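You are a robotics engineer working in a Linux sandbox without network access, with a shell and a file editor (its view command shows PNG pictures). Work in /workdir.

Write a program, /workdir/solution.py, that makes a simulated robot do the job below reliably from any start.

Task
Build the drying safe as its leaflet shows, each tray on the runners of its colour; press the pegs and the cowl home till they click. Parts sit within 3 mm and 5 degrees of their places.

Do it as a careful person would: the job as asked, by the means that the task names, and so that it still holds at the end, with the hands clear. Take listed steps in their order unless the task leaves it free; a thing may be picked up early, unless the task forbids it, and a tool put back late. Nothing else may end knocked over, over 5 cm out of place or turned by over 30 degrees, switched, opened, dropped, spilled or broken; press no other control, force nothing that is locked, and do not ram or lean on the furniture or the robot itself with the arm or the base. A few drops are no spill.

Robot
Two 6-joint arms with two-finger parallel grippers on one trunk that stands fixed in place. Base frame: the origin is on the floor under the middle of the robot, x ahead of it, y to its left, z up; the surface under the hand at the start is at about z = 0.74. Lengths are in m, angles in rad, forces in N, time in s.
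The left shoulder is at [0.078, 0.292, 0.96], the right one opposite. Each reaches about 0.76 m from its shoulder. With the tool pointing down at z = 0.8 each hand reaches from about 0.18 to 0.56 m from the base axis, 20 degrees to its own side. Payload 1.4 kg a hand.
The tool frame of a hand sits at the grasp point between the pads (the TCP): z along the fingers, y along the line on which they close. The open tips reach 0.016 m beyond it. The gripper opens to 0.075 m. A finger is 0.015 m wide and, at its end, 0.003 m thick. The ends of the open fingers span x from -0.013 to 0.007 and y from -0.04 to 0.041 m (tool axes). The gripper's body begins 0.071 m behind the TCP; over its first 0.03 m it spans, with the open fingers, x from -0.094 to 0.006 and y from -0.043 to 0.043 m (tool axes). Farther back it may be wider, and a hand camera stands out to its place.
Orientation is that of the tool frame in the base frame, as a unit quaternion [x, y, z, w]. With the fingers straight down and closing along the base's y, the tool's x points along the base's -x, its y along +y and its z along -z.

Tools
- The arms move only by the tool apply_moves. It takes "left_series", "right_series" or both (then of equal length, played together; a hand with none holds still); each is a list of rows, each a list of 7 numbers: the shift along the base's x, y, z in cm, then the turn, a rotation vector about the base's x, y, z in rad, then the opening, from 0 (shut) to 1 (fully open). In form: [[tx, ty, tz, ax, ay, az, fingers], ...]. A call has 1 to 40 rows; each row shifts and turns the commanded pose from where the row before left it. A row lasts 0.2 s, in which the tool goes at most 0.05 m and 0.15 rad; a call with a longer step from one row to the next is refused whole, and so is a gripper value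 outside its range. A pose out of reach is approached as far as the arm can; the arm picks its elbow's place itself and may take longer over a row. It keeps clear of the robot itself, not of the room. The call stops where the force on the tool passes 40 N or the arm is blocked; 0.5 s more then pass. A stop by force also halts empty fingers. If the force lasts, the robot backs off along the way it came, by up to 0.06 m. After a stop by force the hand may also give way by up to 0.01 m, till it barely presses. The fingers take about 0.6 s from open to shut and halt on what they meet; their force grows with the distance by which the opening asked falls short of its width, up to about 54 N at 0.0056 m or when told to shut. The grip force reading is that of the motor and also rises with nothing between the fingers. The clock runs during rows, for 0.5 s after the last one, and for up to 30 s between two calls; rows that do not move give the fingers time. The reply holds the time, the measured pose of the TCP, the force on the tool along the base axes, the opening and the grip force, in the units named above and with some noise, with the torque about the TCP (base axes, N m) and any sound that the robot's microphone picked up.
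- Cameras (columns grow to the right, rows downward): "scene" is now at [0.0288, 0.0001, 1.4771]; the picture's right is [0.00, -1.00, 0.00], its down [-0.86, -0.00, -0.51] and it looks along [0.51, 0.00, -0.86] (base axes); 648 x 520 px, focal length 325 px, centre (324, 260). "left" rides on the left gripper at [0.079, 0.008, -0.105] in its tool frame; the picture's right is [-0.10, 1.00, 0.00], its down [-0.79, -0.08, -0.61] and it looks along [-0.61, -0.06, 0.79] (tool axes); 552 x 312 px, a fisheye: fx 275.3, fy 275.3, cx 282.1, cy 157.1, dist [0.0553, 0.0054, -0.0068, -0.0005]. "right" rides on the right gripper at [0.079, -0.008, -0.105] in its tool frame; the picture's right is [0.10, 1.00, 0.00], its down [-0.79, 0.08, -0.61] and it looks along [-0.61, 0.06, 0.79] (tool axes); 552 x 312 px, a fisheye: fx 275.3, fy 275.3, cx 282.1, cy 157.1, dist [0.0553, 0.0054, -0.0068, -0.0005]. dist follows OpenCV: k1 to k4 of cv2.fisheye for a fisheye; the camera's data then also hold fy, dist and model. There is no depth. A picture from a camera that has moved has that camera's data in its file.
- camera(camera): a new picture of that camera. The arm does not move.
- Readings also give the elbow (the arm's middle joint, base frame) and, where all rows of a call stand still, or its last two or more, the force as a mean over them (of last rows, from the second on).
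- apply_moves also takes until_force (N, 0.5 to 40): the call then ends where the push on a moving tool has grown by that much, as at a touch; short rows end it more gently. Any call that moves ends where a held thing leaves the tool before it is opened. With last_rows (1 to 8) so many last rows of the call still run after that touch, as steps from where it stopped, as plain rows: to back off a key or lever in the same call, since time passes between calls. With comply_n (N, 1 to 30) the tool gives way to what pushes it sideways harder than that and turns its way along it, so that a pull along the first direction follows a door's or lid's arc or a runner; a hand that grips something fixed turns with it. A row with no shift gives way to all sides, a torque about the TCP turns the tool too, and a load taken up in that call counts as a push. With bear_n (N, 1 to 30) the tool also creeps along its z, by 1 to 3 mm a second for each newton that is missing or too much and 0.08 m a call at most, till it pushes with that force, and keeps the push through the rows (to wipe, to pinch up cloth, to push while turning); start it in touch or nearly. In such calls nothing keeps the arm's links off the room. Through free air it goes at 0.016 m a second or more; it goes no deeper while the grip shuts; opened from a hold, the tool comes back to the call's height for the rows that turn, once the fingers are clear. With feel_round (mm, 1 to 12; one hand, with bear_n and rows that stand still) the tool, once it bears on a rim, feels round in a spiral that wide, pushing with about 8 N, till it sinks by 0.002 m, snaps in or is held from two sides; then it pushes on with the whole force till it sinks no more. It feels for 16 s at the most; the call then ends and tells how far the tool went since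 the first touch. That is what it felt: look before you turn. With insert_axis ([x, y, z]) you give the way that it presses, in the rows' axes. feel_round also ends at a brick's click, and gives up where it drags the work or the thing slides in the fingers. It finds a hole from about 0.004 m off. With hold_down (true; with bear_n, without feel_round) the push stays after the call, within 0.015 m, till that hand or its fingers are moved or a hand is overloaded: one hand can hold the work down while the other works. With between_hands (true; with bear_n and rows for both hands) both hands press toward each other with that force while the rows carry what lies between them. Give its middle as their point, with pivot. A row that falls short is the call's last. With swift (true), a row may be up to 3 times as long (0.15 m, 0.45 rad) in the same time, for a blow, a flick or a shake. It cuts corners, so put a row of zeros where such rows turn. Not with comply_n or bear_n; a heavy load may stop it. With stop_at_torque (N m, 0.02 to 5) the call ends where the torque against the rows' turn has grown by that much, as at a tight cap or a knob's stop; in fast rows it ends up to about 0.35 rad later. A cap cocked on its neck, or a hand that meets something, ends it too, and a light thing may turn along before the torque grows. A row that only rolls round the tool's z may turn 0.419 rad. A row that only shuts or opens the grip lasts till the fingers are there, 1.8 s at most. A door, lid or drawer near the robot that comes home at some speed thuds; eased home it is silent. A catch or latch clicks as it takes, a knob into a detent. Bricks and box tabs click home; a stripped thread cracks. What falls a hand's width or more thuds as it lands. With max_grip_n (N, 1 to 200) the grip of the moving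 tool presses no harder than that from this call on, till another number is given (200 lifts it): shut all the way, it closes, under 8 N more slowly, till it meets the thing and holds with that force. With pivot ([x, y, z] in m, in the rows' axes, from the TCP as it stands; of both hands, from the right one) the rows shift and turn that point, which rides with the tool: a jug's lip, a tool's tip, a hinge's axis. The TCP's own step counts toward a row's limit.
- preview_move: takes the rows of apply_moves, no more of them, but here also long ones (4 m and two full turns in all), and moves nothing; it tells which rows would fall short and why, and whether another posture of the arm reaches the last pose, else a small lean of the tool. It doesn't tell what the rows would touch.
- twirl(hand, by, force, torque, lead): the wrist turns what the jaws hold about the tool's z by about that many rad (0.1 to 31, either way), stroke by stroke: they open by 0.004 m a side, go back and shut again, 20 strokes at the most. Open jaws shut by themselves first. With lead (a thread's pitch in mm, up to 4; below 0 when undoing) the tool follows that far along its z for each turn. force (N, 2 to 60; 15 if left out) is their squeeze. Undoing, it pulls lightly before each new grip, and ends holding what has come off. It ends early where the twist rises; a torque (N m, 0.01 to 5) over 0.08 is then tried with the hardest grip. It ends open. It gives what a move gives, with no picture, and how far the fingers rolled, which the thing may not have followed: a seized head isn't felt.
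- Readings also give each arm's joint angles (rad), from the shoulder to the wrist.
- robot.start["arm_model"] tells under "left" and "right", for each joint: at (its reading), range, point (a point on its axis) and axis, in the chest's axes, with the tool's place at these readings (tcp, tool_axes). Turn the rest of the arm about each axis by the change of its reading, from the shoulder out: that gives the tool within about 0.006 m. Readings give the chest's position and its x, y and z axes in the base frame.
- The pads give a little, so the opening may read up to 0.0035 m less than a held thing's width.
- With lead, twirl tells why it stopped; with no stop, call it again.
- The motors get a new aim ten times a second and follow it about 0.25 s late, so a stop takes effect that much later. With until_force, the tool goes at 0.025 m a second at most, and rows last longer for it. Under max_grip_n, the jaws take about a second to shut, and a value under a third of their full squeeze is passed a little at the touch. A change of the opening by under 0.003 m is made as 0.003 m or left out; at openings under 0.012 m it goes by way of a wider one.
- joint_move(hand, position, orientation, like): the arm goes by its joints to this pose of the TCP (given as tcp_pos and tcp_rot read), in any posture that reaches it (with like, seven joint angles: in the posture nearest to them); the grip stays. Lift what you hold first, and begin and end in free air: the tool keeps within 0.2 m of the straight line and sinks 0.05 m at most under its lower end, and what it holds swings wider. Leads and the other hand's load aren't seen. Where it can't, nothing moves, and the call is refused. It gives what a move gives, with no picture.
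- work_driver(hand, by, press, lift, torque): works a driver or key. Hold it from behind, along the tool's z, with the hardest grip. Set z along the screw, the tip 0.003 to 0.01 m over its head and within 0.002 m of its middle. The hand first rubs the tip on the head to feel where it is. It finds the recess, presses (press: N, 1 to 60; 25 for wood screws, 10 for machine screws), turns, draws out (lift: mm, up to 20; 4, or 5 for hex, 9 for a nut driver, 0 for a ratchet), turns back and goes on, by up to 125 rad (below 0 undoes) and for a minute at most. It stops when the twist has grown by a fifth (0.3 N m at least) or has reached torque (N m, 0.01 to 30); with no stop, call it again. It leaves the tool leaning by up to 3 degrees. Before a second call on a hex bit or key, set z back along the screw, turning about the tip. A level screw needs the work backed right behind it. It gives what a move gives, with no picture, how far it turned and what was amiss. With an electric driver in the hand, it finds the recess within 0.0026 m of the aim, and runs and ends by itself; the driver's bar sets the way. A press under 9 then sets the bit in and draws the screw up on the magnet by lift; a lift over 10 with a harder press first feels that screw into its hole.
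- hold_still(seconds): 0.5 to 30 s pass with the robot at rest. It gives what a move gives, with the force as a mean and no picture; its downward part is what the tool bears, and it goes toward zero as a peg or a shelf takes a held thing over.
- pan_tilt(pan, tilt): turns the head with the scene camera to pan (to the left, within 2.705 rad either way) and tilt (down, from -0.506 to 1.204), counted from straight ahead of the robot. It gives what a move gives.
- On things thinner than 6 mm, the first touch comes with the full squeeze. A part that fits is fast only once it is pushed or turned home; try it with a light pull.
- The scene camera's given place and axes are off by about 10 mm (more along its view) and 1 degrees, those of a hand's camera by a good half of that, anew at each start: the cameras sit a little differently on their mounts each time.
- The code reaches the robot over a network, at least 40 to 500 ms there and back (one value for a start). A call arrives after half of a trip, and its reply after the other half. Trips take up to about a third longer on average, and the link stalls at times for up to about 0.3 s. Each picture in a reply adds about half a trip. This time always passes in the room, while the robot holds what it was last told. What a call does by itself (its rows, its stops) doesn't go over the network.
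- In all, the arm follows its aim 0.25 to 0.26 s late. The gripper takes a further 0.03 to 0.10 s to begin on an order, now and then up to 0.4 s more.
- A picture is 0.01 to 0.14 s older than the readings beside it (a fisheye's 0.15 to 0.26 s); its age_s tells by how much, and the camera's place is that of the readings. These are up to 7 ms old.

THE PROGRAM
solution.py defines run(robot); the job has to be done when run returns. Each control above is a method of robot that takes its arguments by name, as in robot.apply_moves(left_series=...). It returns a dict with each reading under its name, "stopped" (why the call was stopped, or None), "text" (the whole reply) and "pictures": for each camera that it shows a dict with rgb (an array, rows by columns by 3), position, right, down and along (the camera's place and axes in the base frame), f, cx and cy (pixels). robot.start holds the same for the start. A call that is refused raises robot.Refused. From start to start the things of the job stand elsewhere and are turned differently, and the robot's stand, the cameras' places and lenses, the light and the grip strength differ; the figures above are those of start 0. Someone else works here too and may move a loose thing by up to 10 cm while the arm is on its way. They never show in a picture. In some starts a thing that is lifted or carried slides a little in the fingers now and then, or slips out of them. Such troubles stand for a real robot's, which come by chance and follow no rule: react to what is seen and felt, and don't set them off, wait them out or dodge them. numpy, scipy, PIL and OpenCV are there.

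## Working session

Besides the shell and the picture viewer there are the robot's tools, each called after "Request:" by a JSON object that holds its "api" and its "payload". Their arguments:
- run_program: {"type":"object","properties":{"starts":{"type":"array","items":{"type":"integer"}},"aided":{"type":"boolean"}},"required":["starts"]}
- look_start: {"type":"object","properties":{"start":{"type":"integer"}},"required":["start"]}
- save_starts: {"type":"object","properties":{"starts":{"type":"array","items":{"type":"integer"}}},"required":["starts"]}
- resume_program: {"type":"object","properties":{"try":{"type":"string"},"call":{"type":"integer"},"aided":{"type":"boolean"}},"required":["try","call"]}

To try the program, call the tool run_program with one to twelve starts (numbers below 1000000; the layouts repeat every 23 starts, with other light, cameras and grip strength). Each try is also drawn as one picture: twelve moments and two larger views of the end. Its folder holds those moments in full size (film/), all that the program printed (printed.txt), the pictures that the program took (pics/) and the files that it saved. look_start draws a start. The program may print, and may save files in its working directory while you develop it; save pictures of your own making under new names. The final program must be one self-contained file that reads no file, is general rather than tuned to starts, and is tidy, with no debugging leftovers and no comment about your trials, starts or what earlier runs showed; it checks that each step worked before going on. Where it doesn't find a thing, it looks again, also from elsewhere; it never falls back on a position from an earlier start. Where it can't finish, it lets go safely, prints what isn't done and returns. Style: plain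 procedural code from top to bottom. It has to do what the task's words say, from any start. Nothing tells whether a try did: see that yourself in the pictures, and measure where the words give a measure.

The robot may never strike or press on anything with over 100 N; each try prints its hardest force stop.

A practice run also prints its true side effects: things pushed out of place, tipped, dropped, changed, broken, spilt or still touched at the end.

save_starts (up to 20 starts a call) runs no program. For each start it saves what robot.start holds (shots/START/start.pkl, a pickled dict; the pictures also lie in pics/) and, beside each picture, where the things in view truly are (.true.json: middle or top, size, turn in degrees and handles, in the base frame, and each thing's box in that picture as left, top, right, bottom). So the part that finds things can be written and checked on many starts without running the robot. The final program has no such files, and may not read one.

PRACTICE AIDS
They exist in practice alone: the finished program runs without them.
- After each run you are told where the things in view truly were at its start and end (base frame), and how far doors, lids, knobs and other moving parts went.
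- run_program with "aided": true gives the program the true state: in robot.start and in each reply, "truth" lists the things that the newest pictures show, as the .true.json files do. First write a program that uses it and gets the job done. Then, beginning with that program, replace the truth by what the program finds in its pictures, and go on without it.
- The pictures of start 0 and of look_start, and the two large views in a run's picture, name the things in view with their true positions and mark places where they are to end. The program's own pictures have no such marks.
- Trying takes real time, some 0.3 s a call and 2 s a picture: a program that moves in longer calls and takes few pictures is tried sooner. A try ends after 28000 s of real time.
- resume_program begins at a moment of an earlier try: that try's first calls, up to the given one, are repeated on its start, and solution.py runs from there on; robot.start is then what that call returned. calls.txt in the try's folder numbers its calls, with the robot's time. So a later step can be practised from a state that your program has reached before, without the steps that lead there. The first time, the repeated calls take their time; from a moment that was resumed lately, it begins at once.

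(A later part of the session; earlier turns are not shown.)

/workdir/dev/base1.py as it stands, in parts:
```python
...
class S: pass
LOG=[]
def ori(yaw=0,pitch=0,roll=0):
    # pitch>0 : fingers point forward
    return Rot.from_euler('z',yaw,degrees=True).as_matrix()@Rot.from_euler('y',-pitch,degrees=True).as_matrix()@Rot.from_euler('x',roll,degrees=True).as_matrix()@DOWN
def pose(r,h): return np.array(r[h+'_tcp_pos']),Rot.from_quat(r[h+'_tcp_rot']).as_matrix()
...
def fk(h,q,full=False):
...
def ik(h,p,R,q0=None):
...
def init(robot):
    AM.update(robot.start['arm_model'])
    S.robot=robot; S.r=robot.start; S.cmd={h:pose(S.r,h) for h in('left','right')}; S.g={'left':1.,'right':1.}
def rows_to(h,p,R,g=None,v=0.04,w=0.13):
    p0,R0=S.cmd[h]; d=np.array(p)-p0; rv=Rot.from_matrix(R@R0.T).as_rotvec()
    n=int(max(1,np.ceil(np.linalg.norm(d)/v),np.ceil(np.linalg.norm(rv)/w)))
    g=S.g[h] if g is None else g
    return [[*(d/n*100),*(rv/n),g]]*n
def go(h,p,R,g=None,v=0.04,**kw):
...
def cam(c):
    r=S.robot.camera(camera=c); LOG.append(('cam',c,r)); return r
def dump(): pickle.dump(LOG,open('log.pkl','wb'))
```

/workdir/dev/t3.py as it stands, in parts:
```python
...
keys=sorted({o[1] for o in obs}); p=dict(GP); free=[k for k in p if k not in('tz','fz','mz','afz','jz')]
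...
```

```bash
cd /workdir; cat dev/kin.py dev/util.py dev/models.py dev/base1.py
```

```text
import numpy as np, pickle
from scipy.spatial.transform import Rotation as Rot
from scipy.optimize import least_squares
DOWN=np.diag([-1.,1,-1])
def ori(yaw=0,pitch=0,roll=0):
    return Rot.from_euler('z',yaw,degrees=True).as_matrix()@Rot.from_euler('y',-pitch,degrees=True).as_matrix()@Rot.from_euler('x',roll,degrees=True).as_matrix()@DOWN
d=pickle.load(open('/workdir/shots/0/start.pkl','rb'))
AM=d['arm_model']; CH=np.array([0,0,0.96])
J=[0,1,3,4,5,6]
def rod(a,t):
    K=np.array([[0,-a[2],a[1]],[a[2],0,-a[0]],[-a[1],a[0],0]]); return np.eye(3)+np.sin(t)*K+(1-np.cos(t))*K@K
def fk(h,q,full=False):
    m=AM[h]; R=np.eye(3); t=np.zeros(3); P=[];A=[]
    for j,x in zip(J,q):
        a=np.array(m['axis'][j]);a=a/np.linalg.norm(a); p=np.array(m['point'][j])
        P.append(R@p+t+CH);A.append(R@a)
        r=rod(a,x-m['at'][j]); t=t+R@(p-r@p); R=R@r
    T=np.array(m['tool_axes']).T
    if full: return R@np.array(m['tcp'])+t+CH,R@T,np.array(P),np.array(A)
    return R@np.array(m['tcp'])+t+CH,R@T
def ik(h,p,R,q0=None):
    m=AM[h]; lo,hi=np.array(m['range'])[J].T
    q=np.array(m['at'])[J] if q0 is None else np.array(q0)
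    for i in range(100):
        a,A,P,X=fk(h,q,True)
        e=np.r_[p-a,0.2*Rot.from_matrix(R@A.T).as_rotvec()]
        if np.abs(e).max()<1e-5: break
        Jm=np.vstack([np.cross(X,a-P).T,0.2*X.T])
        dq=np.linalg.solve(Jm.T@Jm+1e-4*np.eye(6),Jm.T@e)
        dq*=min(1,0.3/np.abs(dq).max())
        q=np.clip(q+dq,lo,hi)
    return q,np.linalg.norm(e),np.minimum(q-lo,hi-q).min()
if __name__=='__main__':
    L=pickle.load(open('/workdir/runs/004_start0/log.pkl','rb'))
    for l in L[:30:3]:
        r=l[-1]
        if 'left_joint angles' not in r: print(r.keys());continue
        p,R=fk('left',np.array(r['left_joint angles'])[J]); print(np.round((p-r['left_tcp_pos'])*1000,1),np.round(np.degrees((Rot.from_matrix(R)*Rot.from_quat(r['left_tcp_rot']).inv()).as_rotvec()),2))
    for z in (0.76,0.80,0.85,0.9,0.95,1.0):
        out=[]
        for pitch in (0,10,20,30,40,50,60,90):
            best=0
            for r in np.arange(0.3,0.85,0.01):
                q,e,m=ik('left',np.array([0.06+r,0.3,z]),ori(0,pitch))
                if e<1e-3 and m>0.03: best=r
            out.append(round(float(best),2))
        print(z,out)
import pickle, glob, json, sys, os, time
import numpy as np, cv2
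np.set_printoptions(precision=2,suppress=True,linewidth=170)
def loadsrc(g,names):
    for n in names: exec(compile(open(f'/workdir/src/{n}.py').read(),n,'exec'),g)
def oldlog(run):
    """views of early exploration logs with the readings before them"""
    L=pickle.load(open(f'/workdir/runs/{run}/log.pkl','rb')); out=[]; last=None
    for l in L:
        if l[0]=='go': last=l[-1]
        else: out.append((l[1],l[2]['pictures'][l[1]],last,l[2].get('truth')))
    return out
def overlay(G,view,items,scale=2,crop=None,rot=True):
    im=cv2.resize(view['rgb'].clip(0,255).astype(np.uint8),None,fx=scale,fy=scale,interpolation=cv2.INTER_CUBIC)
    cols=[(255,0,255),(0,255,255),(255,0,0),(0,255,0),(0,0,255),(255,128,0)]
    allp=[]
    for k,(part,T) in enumerate(items):
        p,a=G['seen_edges'](view,part,T,[it for j,it in enumerate(items) if j!=k])
        if len(p)==0: continue
        px=(G['project'](view,G['carry'](T,p))+0.5)*scale-0.5; allp.append(px)
        for u,v in px: cv2.circle(im,(int(round(u*16)),int(round(v*16))),int(4*scale),cols[k%6],-1,cv2.LINE_AA,4)
    if crop and allp:
        allp=np.vstack(allp if crop=='all' else allp[:1]); lo=np.maximum(allp.min(0)-12*scale,0).astype(int); hi=(allp.max(0)+12*scale).astype(int); im=im[lo[1]:hi[1],lo[0]:hi[0]]
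    if rot and view['dist'] is not None: im=im[::-1,::-1]
    return np.ascontiguousarray(im)
def sheet(ims,cols,out,size=None,labels=None):
    if size: ims=[cv2.resize(i,None,fx=min(size[0]/i.shape[1],size[1]/i.shape[0]),fy=min(size[0]/i.shape[1],size[1]/i.shape[0]),interpolation=cv2.INTER_AREA) for i in ims]
    w=max(i.shape[1] for i in ims);h=max(i.shape[0] for i in ims)
    W=np.zeros((h*((len(ims)+cols-1)//cols),w*cols,3),np.uint8)
    for k,i in enumerate(ims):
        if i.ndim==2: i=np.dstack([i]*3)
        W[(k//cols)*h:(k//cols)*h+i.shape[0],(k%cols)*w:(k%cols)*w+i.shape[1]]=i
        if labels: cv2.putText(W,str(labels[k]),((k%cols)*w+3,(k//cols)*h+14),0,0.5,(255,0,255),1)
    cv2.imwrite(out,W[...,::-1])
FP=dict(B=80,Hb=12,a=55,b=75,gb=60,g1=61,g2=69,H=112,zr=22,dz=30,tr=3,li=43,wh=9,wo=58,xf=-59,xs=59,xb=62,hs=9,hc=67,hr=4.3,dr=4,dh=8,dt=12,dr2=2,wx=52)
def frame_model(p):
    g=type('p',(),p)
    boxes=[(-g.B,g.B,-g.B,g.B,0,g.Hb,0)]; lathes=[]; holes=[]
    for sx in(-1,1):
        for sy in(-1,1):
            for x0,x1,y0,y1 in[(g.gb,g.b,g.gb,g.b),(g.a,g.g1,g.a,g.g1),(g.a,g.gb,g.g2,g.b),(g.g2,g.b,g.a,g.gb)]:
                boxes.append((sx*x0,sx*x1,sy*y0,sy*y1,g.Hb,g.H,0))
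            if sx!=sy: lathes.append((sx*g.hc,sy*g.hc,[(g.H,g.dr),(g.H+g.dt-2.5,g.dr),(g.H+g.dt,g.dr-1.5)],0))
            else: holes.append((sx*g.hc,sy*g.hc,g.H,g.hr))
    for k in range(3):
        z=g.zr+k*g.dz
        for s in(-1,1):
            boxes+=[(-g.xs,g.xs,s*g.li,s*g.a,z-g.tr,z,k+1),(-g.a,g.a,s*g.a,s*g.gb,z-g.tr,z+g.wh,k+1),(g.xs,g.xs+2,s*g.li,s*g.a,z-g.tr,z+g.hs,k+1)]
    return shape(boxes,lathes,holes)
GP=dict(tz=16,tx=4.5,ty=1.8,ix=-3.5,iz=13,fx=-45,fz=-40,mx=-20,mz=-5,kx=6,ky=7,kz=-16,jx=5,jy=3.6,jz=0,ax=3,ay=24.8,az=-51.5,asx=3.6,asy=23.4,asz=-69.5,bx=5,by=26,bz=-52,bsx=4,bsy=27,bsz=-59.6,btz=-58.4,atz=-68,rz=-62.8,afx=-40,afz=-29)
def finger_lines(p):
    g=type('p',(),p)
    tip=[(g.kx,g.ky,g.kz),(g.jx,g.jy,g.jz),(g.tx,g.ty,g.tz),(g.tx,0,g.tz),(g.ix,0,g.iz),(g.mx,0,g.mz)]
    A=[[(-40,g.asy,g.atz),(g.asx,g.asy,g.asz),(g.ax,g.ay,g.az)]+tip+[(g.afx,0,g.afz)],[(g.asx,-11,g.rz),(g.asx,-33,g.rz)]]
    B=[[(-40,g.bsy,g.btz),(g.bsx,g.bsy,g.bsz),(g.bx,g.by,g.bz)]+tip+[(g.fx,0,g.fz)]]
    return A,B
def wire(lines,step=1.0):
    P=[];A=[]
    for l in lines:
        l=np.array(l,float)*MM
        for a,b in zip(l[:-1],l[1:]):
            n=max(2,int(round(norm(b-a)/(step*MM)/3))*3); s=((np.arange(n)+.5)/n)[:,None]; P.append(a+s*(b-a)); A.append(np.tile(unit(b-a),(n,1)))
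    P=np.vstack(P);A=np.vstack(A)
    return {'low':np.zeros((0,3)),'high':np.zeros((0,3)),'lathes':[],'points':P,'along':A,'out':0*P}
def finger_model(p,opening,h):
    L=[]; A,B=finger_lines(p); m=1 if h=='left' else -1
    if opening<0.07: A=[A[0][1:7]]; B=[B[0][1:-1]]
    for s,ls in((m,A),(-m,B)):
        L+=[(np.array(l,float)+[0,opening*500,0])*[1,s,1] for l in ls]
    return wire(L)
MOUNT={'left':pose(np.array([79.13,7.88,-105.41])*MM,turn(np.array([-28.42,-31.37,91.78])*DEG)),'right':pose(np.array([79.2,-7.73,-104.04])*MM,turn(np.array([-30.56,-27.7,81.1])*DEG))}
TP=dict(L=58,W=54,t=4,h=12,fl=2,bl=40,bw=5,bh=23)
def tray_model(p):
    g=type('p',(),p)
    return shape([(-g.L,g.L,-g.W,g.W,0,g.fl,4),(-g.bl,g.bl,-g.bw,g.bw,g.fl,g.bh,1)]+[b for s in(-1,1) for b in[(-g.L,g.L,s*g.W,s*(g.W-g.t),0,g.h,1),(s*g.L,s*(g.L-g.t),-g.W,g.W,0,g.h,1)]])
SP=dict(L=59,t=3,H=99,rw=10,rt=12,rb=10)
def screen_model(p):
    g=type('p',(),p)
    return shape([(-g.L,g.L,-g.t,g.t,0,g.rb,1),(-g.L,g.L,-g.t,g.t,g.H-g.rt,g.H,1)]+[(s*g.L,s*(g.L-g.rw),-g.t,g.t,0,g.H,1) for s in(-1,1)])
RP=dict(B=80,t=6,hc=67,hr=4.5,r1=17,z1=24,r2=14,z2=32,r3=13,H=34,ri=11)
def roof_model(p):
    g=type('p',(),p)
    return shape([(-g.B,g.B,-g.B,g.B,0,g.t,1)],[(0,0,[(g.t,g.r1),(g.z1,g.r1),(g.z1+.01,g.r2),(g.H,g.r2)],2)],[(a*g.hc,b*g.hc,g.t,g.hr) for a in(-1,1) for b in(-1,1)]+[(0,0,g.H,g.ri)])
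CP=dict(r1=17.5,z1=16,z2=20,z3=22,R=21,H=30)
def cowl_model(p):
    g=type('p',(),p)
    return shape([],[(0,0,[(0,g.r1),(g.z1,g.r1),(g.z2-.01,g.r1),(g.z2,g.R),(g.z3,g.R),(g.H,0.1)],2)])
PP=dict(rs=4,z0=3,r0=2.5,z1=20,R=8,z2=33,r2=5,H=36)
def peg_model(p):
    g=type('p',(),p)
    return shape([],[(0,0,[(0,g.r0),(g.z0,g.rs),(g.z1-.01,g.rs),(g.z1,g.R),(g.z2,g.R),(g.H,g.r2)],2)],step=1.5)
BP=dict(L=20,W=42.5,H=22)
def block_model(p):
    g=type('p',(),p)
    return shape([(-g.L,g.L,-g.W,g.W,0,g.H,1)])
NP=dict(L=45,W=75,t=10,x0=28,x1=44,H=36,sl=4)
def stand_model(p):
    g=type('p',(),p); ys=[-g.W]+[c+s*g.sl for c in(-54,-18,18,54) for s in(-1,1)]+[g.W]
    return shape([(-g.L,g.L,-g.W,g.W,0,g.t,1)]+[(s*g.x0,s*g.x1,ys[2*i],ys[2*i+1],g.t,g.H,1) for s in(-1,1) for i in range(5)])
def hand_mask(view,h,M,opening,p):
    A,B=finger_lines(p); m=1 if h=='left' else -1; mask=np.zeros(view['rgb'].shape[:2],np.uint8)
    def fill(P):
        P=np.array(P,float)*MM; P=np.vstack([a+(b-a)*np.linspace(0,1,6)[:,None] for a,b in zip(P,np.roll(P,1,0))]) 
        cv2.fillPoly(mask,[np.round(project(view,carry(inv(M),P))).astype(np.int32)],1)
    for s,l in((m,A[0]),(-m,B[0])):
        l=np.array(l+[(-55,0,-55)],float); l=(l+[0,opening*500,0])*[1,s,1]; fill(l)
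        fill((np.array([(6.3,0,16),(6.3,2.6,16),(6.3,7.3,-11),(6.3,24,-50),(6.3,25,-66),(6.3,0,-66)])+[0,opening*500,0])*[1,s,1])
    fill((np.array([(4,25,-61),(4,-37,-61),(4,-37,-85),(4,25,-85)])+[0,opening*500,0])*[1,m,1]); fill([(4,42,-70),(4,-42,-70),(4,-42,-95),(4,42,-95)])
    return cv2.dilate(mask,np.ones((7,7),np.uint8))>0
import numpy as np, pickle, time
from scipy.spatial.transform import Rotation as Rot
DOWN=np.diag([-1.,1,-1])
class S: pass
LOG=[]
def ori(yaw=0,pitch=0,roll=0):
    # pitch>0 : fingers point forward
    return Rot.from_euler('z',yaw,degrees=True).as_matrix()@Rot.from_euler('y',-pitch,degrees=True).as_matrix()@Rot.from_euler('x',roll,degrees=True).as_matrix()@DOWN
def pose(r,h): return np.array(r[h+'_tcp_pos']),Rot.from_quat(r[h+'_tcp_rot']).as_matrix()
CH=np.array([0,0,0.96]); AM={}
J=[0,1,3,4,5,6]
def rod(a,t):
    K=np.array([[0,-a[2],a[1]],[a[2],0,-a[0]],[-a[1],a[0],0]]); return np.eye(3)+np.sin(t)*K+(1-np.cos(t))*K@K
def fk(h,q,full=False):
    m=AM[h]; R=np.eye(3); t=np.zeros(3); P=[];A=[]
    for j,x in zip(J,q):
        a=np.array(m['axis'][j]);a=a/np.linalg.norm(a); p=np.array(m['point'][j])
        P.append(R@p+t+CH);A.append(R@a)
        r=rod(a,x-m['at'][j]); t=t+R@(p-r@p); R=R@r
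    T=np.array(m['tool_axes']).T
    if full: return R@np.array(m['tcp'])+t+CH,R@T,np.array(P),np.array(A)
    return R@np.array(m['tcp'])+t+CH,R@T
def ik(h,p,R,q0=None):
    m=AM[h]; lo,hi=np.array(m['range'])[J].T
    q=np.array(m['at'])[J] if q0 is None else np.array(q0)
    for i in range(100):
        a,A,P,X=fk(h,q,True)
        e=np.r_[p-a,0.2*Rot.from_matrix(R@A.T).as_rotvec()]
        if np.abs(e).max()<1e-5: break
        Jm=np.vstack([np.cross(X,a-P).T,0.2*X.T])
        dq=np.linalg.solve(Jm.T@Jm+1e-4*np.eye(6),Jm.T@e)
        dq*=min(1,0.3/np.abs(dq).max())
        q=np.clip(q+dq,lo,hi)
    return q,np.linalg.norm(e),np.minimum(q-lo,hi-q).min()
def init(robot):
    AM.update(robot.start['arm_model'])
    S.robot=robot; S.r=robot.start; S.cmd={h:pose(S.r,h) for h in('left','right')}; S.g={'left':1.,'right':1.}
def rows_to(h,p,R,g=None,v=0.04,w=0.13):
    p0,R0=S.cmd[h]; d=np.array(p)-p0; rv=Rot.from_matrix(R@R0.T).as_rotvec()
    n=int(max(1,np.ceil(np.linalg.norm(d)/v),np.ceil(np.linalg.norm(rv)/w)))
    g=S.g[h] if g is None else g
    return [[*(d/n*100),*(rv/n),g]]*n
def go(h,p,R,g=None,v=0.04,**kw):
    rows=rows_to(h,p,R,g,v)
    q=np.array(S.r[h+'_joint angles'])[J]; a,A=S.cmd[h]
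    for row in rows:
        a=a+np.array(row[:3])/100; A=Rot.from_rotvec(row[3:6]).as_matrix()@A
        q,e,m=ik(h,a,A,q)
        if e>1e-3 or m<0.02: print('SKIP',h,p,e,m); return None
    S.r=S.robot.apply_moves(**{h+'_series':rows},**kw)
    S.cmd[h]=(np.array(p,float),R); S.g[h]=rows[0][-1]
    q,Q=pose(S.r,h)
    print(h,'go',np.round(p,4),'err',np.round((q-p)*1000,1),np.round(np.degrees(Rot.from_matrix(Q@R.T).as_rotvec()),1),S.r['stopped'],S.r[h+'_ft_force'],list(S.r.get('pictures',{})),S.r['clock'])
    LOG.append(('go',h,p,R,S.r))
    if S.r['stopped'] or 'out of reach' in S.r['text']: S.cmd[h]=(q,Q); print([x for x in S.r['text'].split('\n') if not x.startswith(('left_','right_','chest','head','clock'))])
    return S.r
def cam(c):
    r=S.robot.camera(camera=c); LOG.append(('cam',c,r)); return r
def dump(): pickle.dump(LOG,open('log.pkl','wb'))
```

View /workdir/start0/pics/000_scene.png

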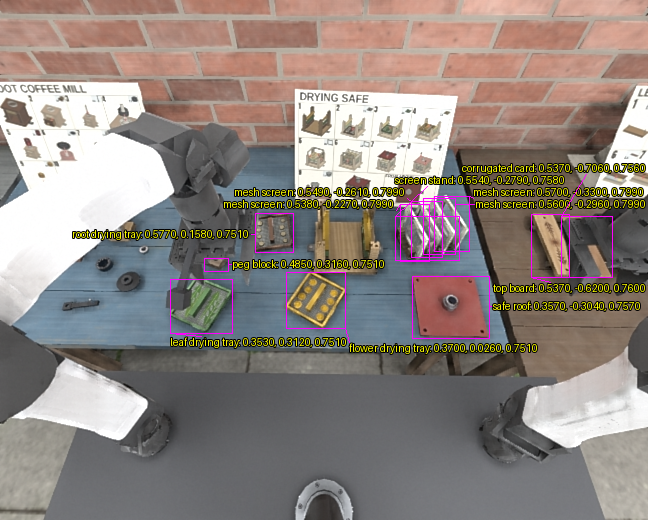

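```bash
cd /workdir; cat dev/t8.py dev/t4.py dev/t3.py dev/t9.py; python -c "
import pickle,numpy as np
P,O,C=pickle.load(open('out/ba.pkl','rb'))
for k,v in P.items(): print(k,{a:round(float(b),1) for a,b in v.items()})
d=pickle.load(open('shots/0/start.pkl','rb'))
print(d['arm_model']); print(d['pictures']['left'].keys()); print(d['text'])
"; cat shots/0/pics/*scene.true.json | head -c 3000; ls shots/0 shots/0/pics
```

```text
from util import *
import kin
from scipy.optimize import least_squares
G=globals(); loadsrc(G,['a_geometry'])
D=pickle.load(open('/workdir/out/arm.pkl','rb'))
def grav(h,q):
    p,R,P,A=kin.fk(h,q,True); hand=p+R@[-0.03,0,-0.11]
    ms=[(1,(P[1]+P[2])/2,1.4),(2,(P[2]+P[3])/2,1.0),(3,P[4],0.5),(4,P[5],0.4),(5,hand,0.7)]
    return np.array([sum(m*A[j]@np.cross(c-P[j],[0,0,-9.8]) for k,c,m in ms if k>=j) for j in range(6)])
def model(h,q,x,use):
    x=x*use; p,R=kin.fk(h,q+x[:6]*0.03+x[6:12]*grav(h,q)*np.array([0,.005,.005,.02,.02,.05]))
    return pose(x[12:15]*0.01,turn(np.r_[x[15:17],0]*0.003))@nudge(pose(p,R),x[17:23]*np.r_[[.005]*3,[.005]*3])
for name,idx in [('off',range(6)),('off+tool',[*range(6),*range(17,23)]),('off+base',[*range(6),12,13,14]),('off+grav',range(12)),('off+base+tool',[*range(6),*range(12,23)]),('off+grav+tool',[*range(12),*range(17,23)]),('all',range(23))]:
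    use=np.zeros(23); use[list(idx)]=1
    for h in D:
        def res(x): return np.r_[np.concatenate([gap(model(h,q,x,use),T)*np.r_[[2000]*3,[57/.15]*3] for q,T,*_ in D[h]]),x]
        s=least_squares(res,np.zeros(23),loss='soft_l1'); r=s.fun[:-23].reshape(-1,6)*np.r_[[.5]*3,[.15]*3]
        print(name,h,len(r),round(s.cost),1.48*np.median(np.abs(r),0), s.x if name in('all','off+base','off+grav+tool') else '')
from util import *
import kin
def ok(h,p,R):
    best=-1
    for q5 in(0,-1.5,1.5):
        q0=np.array(kin.AM[h]['at'])[kin.J].copy(); q0[5]=q5; q0[1]=.6;q0[2]=1.2;q0[3]=.7
        q,e,m=kin.ik(h,np.array(p),R,q0)
        if e<1e-3 and m>best: best=m
    return best
P=range(0,81,10)
def row(name,h,xy,yaw,zs=(0.85,0.965)):
    print(f'{name:28s}',h[0],yaw,' '.join(f"{min(ok(h,[*xy,z],kin.ori(yaw,p)) for z in zs):5.2f}" for p in P))
print(' '*34,list(P))
row('left screen','right',(.527,.016),0); row('left screen near','right',(.50,.016),0); row('right screen','right',(.527,-.116),0)
row('left screen','left',(.527,.016),0)
for dy in(0,-.02,-.04):
    row(f'back {dy}','right',(.593,-.05+dy),90); row(f'back {dy}','right',(.593,-.05+dy),-90)
for dy in(0,.03): row(f'back {dy}','left',(.593,-.05+dy),-90)
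row('front','right',(.461,-.05),90);row('front','right',(.461,-.05),-90);row('front','left',(.461,-.05),-90)
row('tray','left',(.527,-.05),0,(.775,.84)); row('tray','right',(.527,-.05),0,(.775,.84))
for y in(0,30,60): row('roof','right',(.527,-.05),y,(.875,.92))
for y in(0,-20,-40): row('cowl','left',(.527,-.05),y,(.89,.93))
for y in(0,-30): row('peg BL','left',(.5945,.0175),y,(.87,.92)); row('peg FR','left',(.46,-.1175),y,(.87,.92))
row('peg FR','right',(.46,-.1175),25,(.87,.92));row('peg BL','right',(.5945,.0175),30,(.87,.92))
for xy,y in(((.593,-.33),36),((.593,-.2),-32),((.55,-.28),0)): row('stand','right',xy,y,(.845,.89))
row('cowl pick','left',(.707,.28),0,(.76,.8));row('root pick','left',(.64,.16),-6,(.76,.8))
from ba import *
G=globals(); loadsrc(G,['a_geometry','c_edges']); exec(open('/workdir/dev/models.py').read())
obs=[]
for s in range(23):
    d=pickle.load(open(f'/workdir/shots/{s}/start.pkl','rb'))
    for h in('left','right'): obs.append((read_picture(d['pictures'][h]),(s,h),d[h+'_opening']))
V=oldlog('007_start0')[:32]
for i,(c,p,r,_) in enumerate(V):
    if c!='scene' and r[c+'_opening']>0.015: obs.append((read_picture(p),(0,c),r[c+'_opening']))
keys=sorted({o[1] for o in obs}); p=dict(GP); free=[k for k in p if k not in('tz','fz','mz','afz','jz')]
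def prior(h):  # covariance of the tool pose in camera axes from the mount's error
    A=adjoint(MOUNT[h]); return A@spread(3.5,0.4)@A.T
T={}
for rnd in range(3):
    for v,k,o in obs[2*(rnd>0):46]:
        T[k]=fit(v,finger_model(p,o,k[1]),inv(MOUNT[k[1]]),prior(k[1]))['pose']
    if rnd==0:
        x=pickle.load(open('/workdir/out/f0.pkl','rb'))
        for i,h in enumerate(('left','right')): T[0,h]=inv(nudge(MOUNT[h],x[6*i:6*i+6]*np.r_[[MM]*3,[DEG]*3]))
    for width in (2,1.5,1.2,1,.8,.8):
        n=6*len(keys)+len(free); H=np.zeros((n,n)); b=np.zeros(n); fns={}; cache={}; Q=[]
        for v,k,o in obs:
            o=round(o,3); fn=fns.setdefault((o,k[1]),lambda q,o=o,h=k[1]:finger_model(q,o,h))
            pts,al=seen_edges(v,fn(p),T[k]); w,r,jac=matches(G,v,T[k],pts,al,width); Q.append(w.mean())
            Jp=np.einsum('na,nak->nk',jac[:,:3],param_jac(G,fn,p,free,inv(T[k])[:3,3],pts,al,cache))
            idx=np.r_[6*keys.index(k)+np.arange(6),6*len(keys)+np.arange(len(free))]; Jf=np.c_[jac,Jp]; w=w*(0.3 if o>0.07 else 2)
            H[np.ix_(idx,idx)]+=(Jf.T*w)@Jf; b[idx]+=(Jf.T*w)@r
        for i,k in enumerate(keys):
            Wt=inv(prior(k[1])); s=slice(6*i,6*i+6); H[s,s]+=Wt; b[s]+=Wt@gap(T[k],inv(MOUNT[k[1]]))
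        H[-len(free):,-len(free):]+=np.eye(len(free))*0.5
        x=np.linalg.solve(H,b)
        for i,k in enumerate(keys): T[k]=nudge(T[k],x[6*i:6*i+6])
        for i,k in enumerate(free): p[k]+=x[6*len(keys)+i]
    print({k:round(float(x),1) for k,x in p.items()},np.mean(Q),np.min(Q))
for h in('left','right'):
    E=np.array([gap(MOUNT[h],inv(T[k])) for k in keys if k[1]==h]); Et=np.array([np.r_[inv(T[k])[:3,3]-MOUNT[h][:3,3]] for k in keys if k[1]==h]); print(h,E.mean(0)*[1e3,1e3,1e3,57,57,57],E.std(0)*[1e3,1e3,1e3,57,57,57],Et.mean(0)*1e3,Et.std(0)*1e3,Et[0]*1e3)
pickle.dump((p,T),open('/workdir/out/fing.pkl','wb'))
sheet([overlay(G,v,[(finger_model(p,o,k[1]),T[k])],3,crop=1) for v,k,o in (obs[5],obs[14],obs[-2],obs[-1])],2,'/workdir/out/a.png',(800,480))
from util import *
G=globals(); loadsrc(G,['a_geometry','c_edges']); exec(open('/workdir/dev/models.py').read())
gp,TF=pickle.load(open('/workdir/out/fing.pkl','rb')); P,O,C=pickle.load(open('/workdir/out/ba.pkl','rb')); F=frame_model(P['frame'])
V=oldlog('007_start0')[32:]; M=inv(TF[0,'right']); first=None
for c,p,r,_ in V:
    v=read_picture(p); v['hidden']=hand_mask(v,c,M,r[c+'_opening'],gp); tool=pose(r['right_tcp_pos'],Rotation.from_quat(r['right_tcp_rot']).as_matrix()); t2=v['given']@inv(MOUNT[c])
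    f=fit(v,F,inv(tool@M)@O[0],spread(5,1)); tt=O[0]@inv(f['pose'])@inv(M)
    print((tool[:3,3]-[.47,-.07,.93])*1000,(tt-tool)[:3,3]*1000,(tt-t2)[:3,3]*1000,turn_vector(tt[:3,:3]@t2[:3,:3].T)/DEG,round(f['quality'],2))
print(np.sqrt(np.diag(inv(f['info'])))*[1e3,1e3,1e3,57,57,57])
for s in range(23):
    d=pickle.load(open(f'/workdir/shots/{s}/start.pkl','rb')); v=read_picture(d['pictures']['scene']); best=None
    for x in(.49,.52,.55,.58):
        for y in(-.09,-.06,-.03,0):
            f=fit(v,F,inv(v['given'])@flat(x,y,.74),spread([12,12,3],[.5,.5,3]))
            if best is None or f['quality']>best['quality']: best=f
    W=v['given']@best['pose']; print(s,(W[:3,3]*1000).round(),round(yaw_of(W)/DEG,1),round(best['quality'],2),end=' | ')
frame {'B': 82.7, 'Hb': 13.1, 'a': 55.1, 'b': 75.0, 'gb': 60.1, 'g1': 62.7, 'g2': 69.6, 'H': 113.8, 'zr': 23.6, 'dz': 30.1, 'tr': 4.7, 'li': 45.1, 'wh': 7.1, 'wo': 60.2, 'xf': -59.9, 'xs': 59.8, 'xb': 59.9, 'hs': 6.9, 'hc': 67.7, 'hr': 4.0, 'dr': 3.8, 'dh': 0.2, 'dt': 11.6, 'dr2': 3.7, 'wx': 52.0}
tray {'L': 58.0, 'W': 54.0, 't': 4.9, 'h': 12.8, 'fl': 0.1, 'bl': 39.6, 'bw': 5.7, 'bh': 23.0}
screen {'L': 59.0, 't': 3.0, 'H': 99.0, 'rw': 10.9, 'rt': 11.9, 'rb': 11.8}
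roof {'B': 80.0, 't': 7.7, 'hc': 67.5, 'hr': 4.2, 'r1': 18.0, 'z1': 23.7, 'r2': 13.9, 'z2': 33.9, 'r3': 13.9, 'H': 34.0, 'ri': 10.8}
cowl {'r1': 18.4, 'z1': 17.4, 'z2': 20.5, 'z3': 20.5, 'R': 21.0, 'H': 30.0}
peg {'rs': 4.0, 'z0': 3.0, 'r0': 2.5, 'z1': 20.0, 'R': 8.0, 'z2': 30.4, 'r2': 5.5, 'H': 36.0}
block {'L': 20.0, 'W': 42.5, 'H': 22.0}
stand {'L': 45.0, 'W': 75.0, 't': 9.8, 'x0': 27.3, 'x1': 42.7, 'H': 36.0, 'sl': 3.6}
{'left': {'at': [0.43022, 0.08779, 0.0, 1.6057, 1.44897, 1.57289, 0.42795], 'range': [[-2.58309, 3.01942], [-1.53589, 2.05949], [0.0, 0.0], [0.03491, 3.05433], [-1.53589, 1.53589], [0.03491, 3.10669], [-2.05949, 2.05949]], 'point': [[0.06, 0.3, -0.0409], [0.0782, 0.2916, 0.0], [0.0782, 0.2916, 0.0], [0.0992, 0.282, 0.263], [0.3269, 0.1775, 0.2925], [0.3628, 0.1611, 0.2185], [0.3269, 0.1776, 0.1832]], 'axis': [[0.0, 0.0, -1.0], [0.4171, 0.9089, 0.0], [0.0, 0.0, 0.0], [0.4171, 0.9089, 0.0], [0.4171, 0.9089, 0.0], [0.9089, -0.4171, -0.0009], [0.0, -0.0022, 1.0]], 'slides': [False, False, False, False, False, False, False], 'tcp': [0.2829, 0.178, 0.0522], 'tool_axes': [[-1.0, 0.0023, 0.0], [0.0023, 1.0, 0.0022], [0.0, 0.0022, -1.0]]}, 'right': {'at': [-0.52116, 0.08779, 0.0, 1.61059, 1.43379, 1.58406, -0.51924], 'range': [[-2.58309, 3.01942], [-1.53589, 2.05949], [0.0, 0.0], [0.03491, 3.05433], [-1.53589, 1.53589], [0.03491, 3.10669], [-2.05949, 2.05949]], 'point': [[0.06, -0.3, -0.0409], [0.0774, -0.3099, 0.0], [0.0774, -0.3099, 0.0], [0.0974, -0.3215, 0.263], [0.3148, -0.4463, 0.2913], [0.3496, -0.4663, 0.2177], [0.3154, -0.4472, 0.182]], 'axis': [[0.0, 0.0, 1.0], [0.4979, 0.8672, 0.0], [0.0, 0.0, 0.0], [0.4979, 0.8672, 0.0], [0.4979, 0.8672, 0.0], [-0.8672, 0.4979, -0.0094], [0.0015, -0.0162, -0.9999]], 'slides': [False, False, False, False, False, False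, False], 'tcp': [0.2716, -0.4492, 0.051], 'tool_axes': [[-1.0, 0.002, -0.0015], [0.002, 0.9999, -0.0162], [0.0015, -0.0162, -0.9999]]}}
dict_keys(['position', 'right', 'down', 'along', 'f', 'cx', 'cy', 'fy', 'dist', 'model', 'age_s', 'rgb'])
clock: 0.0
left_tcp_pos: [0.283, 0.1779, 1.0124]
left_tcp_rot: [0.002, 1.0, 0.001, 0.0]
left_ft_force: [0.4, -0.7, 0.9]
left_moment: [-0.04, 0.01, -0.01]
left_opening: 0.075
left_finger_force: 0.1
left_joint angles: [0.429, 0.087, 0.0, 1.606, 1.449, 1.573, 0.428]
left_elbow: [0.099, 0.282, 1.2231]
right_tcp_pos: [0.2717, -0.4494, 1.0108]
right_tcp_rot: [0.001, 1.0, -0.008, 0.001]
right_ft_force: [0.7, 0.1, 0.4]
right_moment: [-0.01, 0.01, 0.0]
right_opening: 0.075
right_finger_force: 0.1
right_joint angles: [-0.522, 0.087, 0.0, 1.611, 1.435, 1.585, -0.52]
right_elbow: [0.0968, -0.3221, 1.223]
chest position: [-0.0, 0.0001, 0.96]
chest axes: [[1.0, -0.0004, 0.0], [0.0004, 1.0, 0.0], [0.0, 0.0, 1.0]]
head pan, tilt: [0.002, 1.038]
{"time_s": 0.0, "things": [{"name": "mesh screen", "centre": [0.538, -0.227, 0.799], "size": [0.118, 0.006, 0.099], "yaw": 17.0, "tilt": 0, "foot_top_z": [0.75, 0.849], "box": [400, 204, 429, 261]}, {"name": "mesh screen", "centre": [0.549, -0.261, 0.799], "size": [0.118, 0.006, 0.099], "yaw": 17.0, "tilt": 0, "foot_top_z": [0.75, 0.849], "box": [411, 201, 442, 257]}, {"name": "mesh screen", "centre": [0.56, -0.296, 0.799], "size": [0.118, 0.006, 0.099], "yaw": 17.0, "tilt": 0, "foot_top_z": [0.75, 0.849], "box": [423, 198, 455, 254]}, {"name": "mesh screen", "centre": [0.57, -0.33, 0.799], "size": [0.118, 0.006, 0.099], "yaw": 17.0, "tilt": 0, "foot_top_z": [0.75, 0.849], "box": [434, 196, 469, 251]}, {"name": "root drying tray", "centre": [0.577, 0.158, 0.751], "size": [0.108, 0.116, 0.023], "yaw": -80.0,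 "tilt": 0, "foot_top_z": [0.74, 0.763], "box": [255, 213, 293, 252]}, {"name": "leaf drying tray", "centre": [0.353, 0.312, 0.751], "size": [0.108, 0.116, 0.023], "yaw": -113.0, "tilt": 0, "foot_top_z": [0.74, 0.763], "box": [170, 279, 232, 333]}, {"name": "flower drying tray", "centre": [0.37, 0.026, 0.751], "size": [0.108, 0.116, 0.023], "yaw": -120.0, "tilt": 0, "foot_top_z": [0.74, 0.763], "box": [286, 272, 345, 328]}, {"name": "safe roof", "centre": [0.357, -0.304, 0.757], "size": [0.16, 0.16, 0.034], "yaw": -91.0, "tilt": 0, "foot_top_z": [0.74, 0.774], "box": [412, 276, 489, 338]}, {"name": "roof peg", "centre": [0.494, 0.338, 0.76], "size": [0.016, 0.016, 0.036], "yaw": -111.0, "tilt": 0, "foot_top_z": [0.742, 0.778]}, {"name": "roof peg", "centre": [0.477, 0.294, 0.76], "size": [0.016, 0.016, 0.036], "yaw": -111.0, "tilt": 0, "foot_top_z": [0.742, 0.778]}, {"name": "vent cowl", "centre": [0.648, 0.286, 0.755], "size": [0.042, 0.042, 0.03], "yaw": -84.0, "tilt": 0, "foot_top_z": [0.74, 0.77]}, {"name": "peg block", "centre": [0.485, 0.316, 0.751], "size": [0.085, 0.04, 0.022], "yaw": -111.0, "tilt": 0, "foot_top_z": [0.74, 0.762], "box": [204, 258, 228, 271]}, {"name": "top board", "centre": [0.537, -0.62, 0.76], "size": [0.2, 0.056, 0.012], "yaw": 0.0, "tilt": 0, "foot_top_z": [0.754, 0.766], "box": [531, 214, 569, 277]}, {"name": "screen stand", "centre": [0.554, -0.279, 0.758], "size": [0.15, 0.09, 0.036], "yaw": -73.0, "tilt": 0, "foot_top_z": [0.74, 0.776], "box": [395, 216, 459, 260]}, {"name": "corrugated card", "centre": [0.537, -0.706, 0.756], "size": [0.2, 0.056, 0.004], "yaw": 0.0, "tilt": 0, "foot_top_z": [0.754, 0.758], "box": [561, 216, 612, 277]}]}shots/0:
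pics
start.pkl

shots/0/pics:
000_left.json
000_left.png
000_left.true.json
000_right.json
000_right.png
000_right.true.json
000_scene.json
000_scene.png
000_scene.true.json
```

```bash
cd /workdir; cat dev/mont.py dev/crop.py dev/zoom.py; ls runs/007_start0 runs/007_start0/pics | head -120 | tr '\n' ' '; cat solution.py | tail -20; ls runs/005_start0/pics | tr '\n' ' '
```

```text
import sys,glob
from PIL import Image, ImageDraw
# mont.py out cols scale files...
o,c,s=sys.argv[1],int(sys.argv[2]),float(sys.argv[3]); fs=sys.argv[4:]
ims=[]
for f in fs:
    im=Image.open(f).convert('RGB')
    if 'left' in f or 'right' in f: im=im.rotate(180)
    im=im.resize((int(im.width*s),int(im.height*s)),Image.LANCZOS); ImageDraw.Draw(im).text((3,3),'/'.join(f.split('/')[-3::2]),fill=(255,0,255)); ims.append(im)
w=max(i.width for i in ims);h=max(i.height for i in ims)
W=Image.new('RGB',(w*c,h*((len(ims)+c-1)//c)))
for k,i in enumerate(ims): W.paste(i,((k%c)*w,(k//c)*h))
W.save(o)
import sys
from PIL import Image
f,l,t,r,b,s,o=sys.argv[1],*map(int,sys.argv[2:7]),sys.argv[7]
im=Image.open(f).crop((l,t,r,b)); im=im.resize((im.width*s,im.height*s),Image.LANCZOS); im.save(o)
import sys
from PIL import Image, ImageDraw
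# zoom.py out cols size  file:cx:cy:half ... (coords in rotated picture for hand cams)
o,c,sz=sys.argv[1],int(sys.argv[2]),int(sys.argv[3]); ims=[]
for a in sys.argv[4:]:
    f,x,y,h=a.split(':'); x,y,h=int(x),int(y),int(h)
    im=Image.open(f).convert('RGB')
    if 'left' in f or 'right' in f: im=im.rotate(180)
    im=im.crop((x-h,y-h,x+h,y+h)).resize((sz,sz),Image.BICUBIC); ImageDraw.Draw(im).text((3,3),a.split('/')[-1],fill=(255,0,255)); ims.append(im)
W=Image.new('RGB',(sz*c,sz*((len(ims)+c-1)//c)))
for k,i in enumerate(ims): W.paste(i,((k%c)*sz,(k//c)*sz))
W.save(o)
runs/007_start0: calls.txt film film.png log.pkl pics printed.txt solution.py  runs/007_start0/pics: 000_left.json 000_left.png 000_right.json 000_right.png 000_scene.json 000_scene.png 003_left.json 003_left.png 005_left.json 005_left.png 008_left.json 008_left.png 010_left.json 010_left.png 014_left.json 014_left.png 016_left.json 016_left.png 019_left.json 019_left.png 021_left.json 021_left.png 025_left.json 025_left.png 027_left.json 027_left.png 029_left.json 029_left.png 032_left.json 032_left.png 035_left.json 035_left.png 038_left.json 038_left.png 040_left.json 040_left.png 042_left.json 042_left.png 047_right.json 047_right.png 049_right.json 049_right.png 052_right.json 052_right.png 054_right.json 054_right.png 058_right.json 058_right.png 060_right.json 060_right.png 063_right.json 063_right.png 065_right.json 065_right.png 069_right.json 069_right.png 071_right.json 071_right.png 073_right.json 073_right.png 076_right.json 076_right.png 079_right.json 079_right.png 082_right.json 082_right.png 084_right.json 084_right.png 086_right.json 086_right.png 090_right.json 090_right.png 092_right.json 092_right.png 095_right.json 095_right.png 101_right.json 101_right.png 104_right.json 104_right.png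 106_right.json 106_right.png 109_right.json 109_right.png 114_right.json 114_right.png 118_right.json 118_right.png 120_right.json 120_right.png 123_right.json 123_right.png 128_right.json 128_right.png 132_right.json 132_right.png 134_right.json 134_right.png 136_right.json 136_right.png 142_right.json 142_right.png 145_right.json 145_right.png 148_right.json 148_right.png 150_right.json 150_right.png 156_right.json 156_right.png     if S.r['stopped'] or 'out of reach' in S.r['text']: S.cmd[h]=(q,Q); print([x for x in S.r['text'].split('\n') if not x.startswith(('left_','right_','chest','head','clock'))])
    return S.r
def cam(c):
    r=S.robot.camera(camera=c); LOG.append(('cam',c,r)); return r
def dump(): pickle.dump(LOG,open('log.pkl','wb'))
def run(robot):
    init(robot)
    for h,s in(('left',1),('right',-1)):
        for p,y,pi in [([0.36,s*0.36,0.95],0,15),([0.48,s*0.30,0.97],-s*10,60),([0.50,s*0.25,0.93],-s*25,45),([0.44,s*0.25,0.92],s*5,25)]:
            go(h,p,ori(y,pi))
            for g in (1,0.6,0.3,0.08):
                go(h,p,ori(y,pi),g); cam(h)
        go(h,[0.33,s*0.35,0.98],ori(0,10),1.0)
    h='right'; p=np.array([0.47,-0.07,0.93]); R=ori(10,25)
    go(h,p,R,0.08); cam(h)
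    for a in range(3):
        for d in (4,8,7,6,5,4,2,0,-4,-8,-7,-6,-5,-4,-2,0):
            go(h,p+np.eye(3)[a]*d/1000,R)
            if d in(8,-8,0,4,-4): cam(h)
    dump()
000_left.json 000_left.png 000_right.json 000_right.png 000_scene.json 000_scene.png 005_right.json 005_right.png 007_right.json 007_right.png 009_right.json 009_right.png 012_right.json 012_right.png 014_right.json 014_right.png 016_right.json 016_right.png 019_right.json 019_right.png 020_scene.json 020_scene.png 022_right.json 022_right.png 025_right.json 025_right.png 027_right.json 027_right.png 030_right.json 030_right.png 032_right.json 032_right.png 035_right.json 035_right.png 037_right.json 037_right.png 039_right.json 039_right.png 042_right.json 042_right.png 044_right.json 044_right.png 046_right.json 046_right.png 047_scene.json 047_scene.png 050_right.json 050_right.png 053_right.json 053_right.png 056_right.json 056_right.png 059_right.json 059_right.png 064_left.json 064_left.png 066_left.json 066_left.png 069_left.json 069_left.png 071_left.json 071_left.png 073_left.json 073_left.png 076_left.json 076_left.png 080_left.json 080_left.png 082_left.json 082_left.png 085_left.json 085_left.png 087_left.json 087_left.png 
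```

```bash
cd /workdir; P=runs/005_start0/pics; python dev/mont.py out/a.png 3 0.9 $P/009_right.png $P/016_right.png $P/025_right.png $P/032_right.png $P/039_right.png $P/046_right.png $P/066_left.png $P/076_left.png $P/085_left.png
```

```text
(no output)
```

View /workdir/out/a.png

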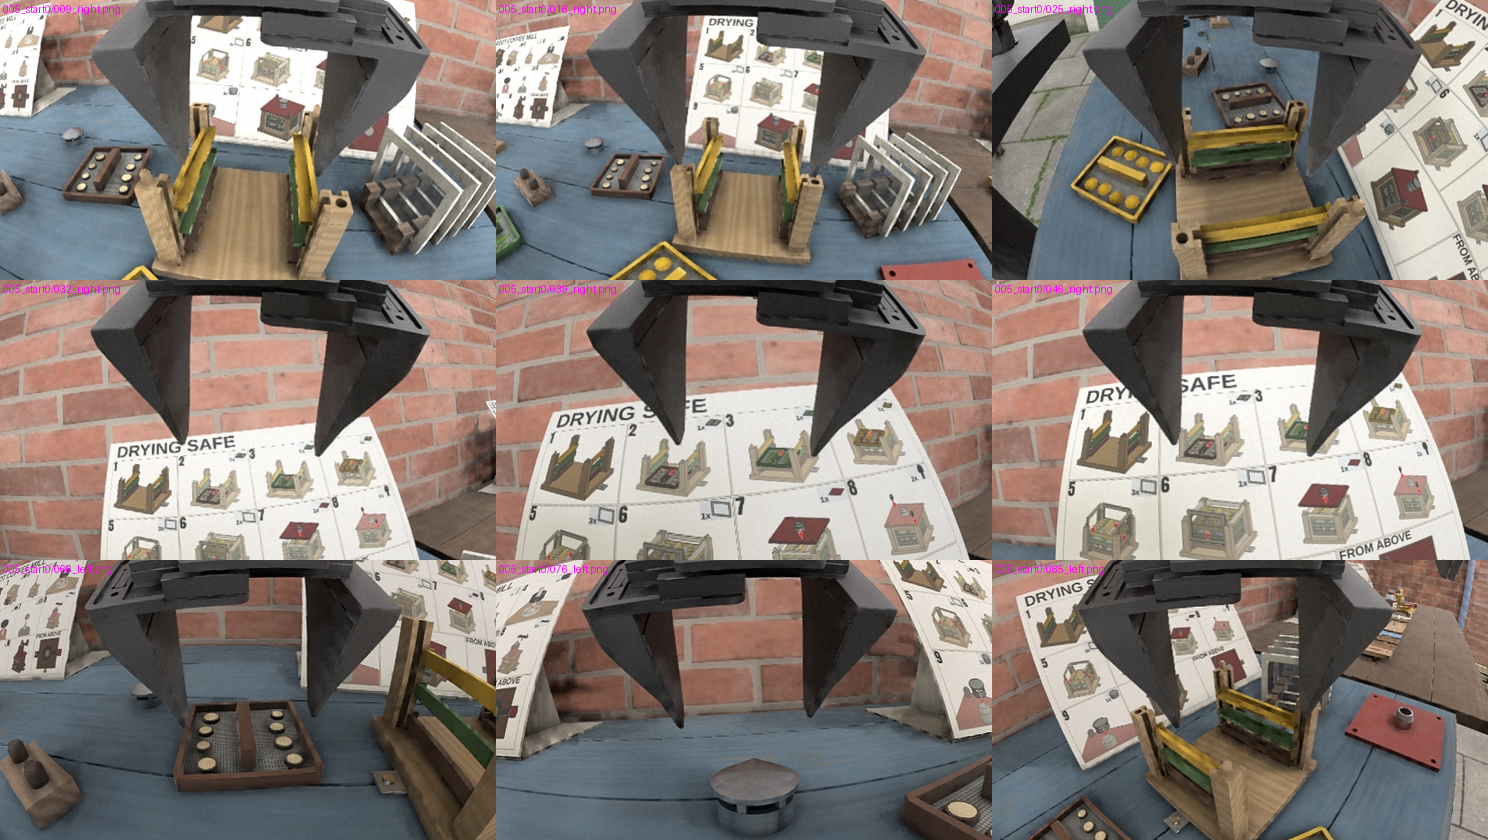

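```bash
cd /workdir
cp dev/base1.py solution.py; cat >> solution.py <<'E'
def still(h,n=2):
    S.r=S.robot.apply_moves(**{h+'_series':[[0,0,0,0,0,0,S.g[h]]]*n}); LOG.append(('go',h,*S.cmd[h],S.r))
def path(h,poses,v=0.04,hold=2,**kw):
    rows=[]
    for p,R in poses:
        rows+=rows_to(h,p,R,None,v)+[[0,0,0,0,0,0,S.g[h]]]*hold; S.cmd[h]=(np.array(p),R)
    S.r=S.robot.apply_moves(**{h+'_series':rows},**kw); LOG.append(('go',h,*S.cmd[h],S.r)); return S.r
def txt(): return [x for x in S.r['text'].split('\n') if not x.startswith(('left_','right_','chest','head','clock'))]
import builtins
def run(robot):
    global print
    init(robot); np.set_printoptions(precision=1,suppress=True,linewidth=150)
    print=lambda *a: builtins.print(*a) if a[0]=='SKIP' else None
    go('left',[0.36,0.2,0.97],ori(-45,30)); go('left',[0.30,0.07,0.95],ori(-80,50))
    for p,y,pi in [([0.42,-0.05,0.97],0,40),([0.42,-0.05,0.97],0,70),([0.33,-0.03,0.97],70,50),([0.36,-0.06,0.97],40,20)]:
        go('right',p,ori(y,pi),0.1); still('right'); cam('left'); cam('scene')
    go('left',[0.34,0.25,0.98],ori(-20,30))
    print=builtins.print
    h='right'; P=lambda *a:builtins.print(*a)
    print=lambda *a: builtins.print(*a) if a[0]=='SKIP' else None
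    p=np.array([0.50,0.0,0.97]); R=ori(0,40); go(h,p,R,0.08)
    q0=np.array(S.r[h+'_joint angles'])[J]; q,_,_=ik(h,p,R,q0); q2,_,_=ik(h,p-[0,0,0.002],R,q); s=np.where(np.abs(q2-q)>1e-4,np.sign(q2-q),1); P('s',s,(q2-q)*500)
    back=np.array([.014,.022,.022,.02,.012,.012])
    for a in (0,1):
        out=[]
        for d in (0,0,0.3,0.6,0.9,1.2,0.9,0.6,0.3,0,-2,2,0):
            t=p+np.eye(3)[a]*d/1000; q,_,_=ik(h,t,R,q); path(h,[fk(h,q-s*back),(t,R)],v=0.004)
            e,Q=pose(S.r,h); P(d,(e-t)*1000,(np.array(S.r[h+'_joint angles'])[J]-q)*1000)
    for k in range(1,9):
        t=p-[0,0,0.002*k]; path(h,[(t,R)]); e,Q=pose(S.r,h); P('down',(e-t)*1000)
    # stiffness on the frame's base
    go(h,[0.42,-0.05,0.95],ori(0,30),0.0); p=np.array([0.47,-0.05,0.80]); R=ori(0,30); go(h,[0.42,-0.05,0.84],R); go(h,p,R)
    for z in (0.785,0.775,0.77,0.765,0.755,0.745,0.725,0.705,0.68,0.65):
        path(h,[([0.47,-0.05,z],R)],v=0.005,hold=3); e,Q=pose(S.r,h); P(z,e*1000,np.degrees(Rot.from_matrix(Q@R.T).as_rotvec()),S.r[h+'_ft_force'],S.r['stopped'])
        if z in(0.785,0.765,0.725,0.68): cam('right')
        if S.r['stopped']: P(txt()); break
    still(h,5); e,Q=pose(S.r,h); P('after',e*1000,S.r[h+'_ft_force'])
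    S.r=robot.apply_moves(right_series=[[0,0,2,0,0,0,0]]*7); e,Q=pose(S.r,h); P('up 140',e*1000,S.r[h+'_ft_force'],S.r['stopped'])
    dump()
E
```

```text
(no output)
```

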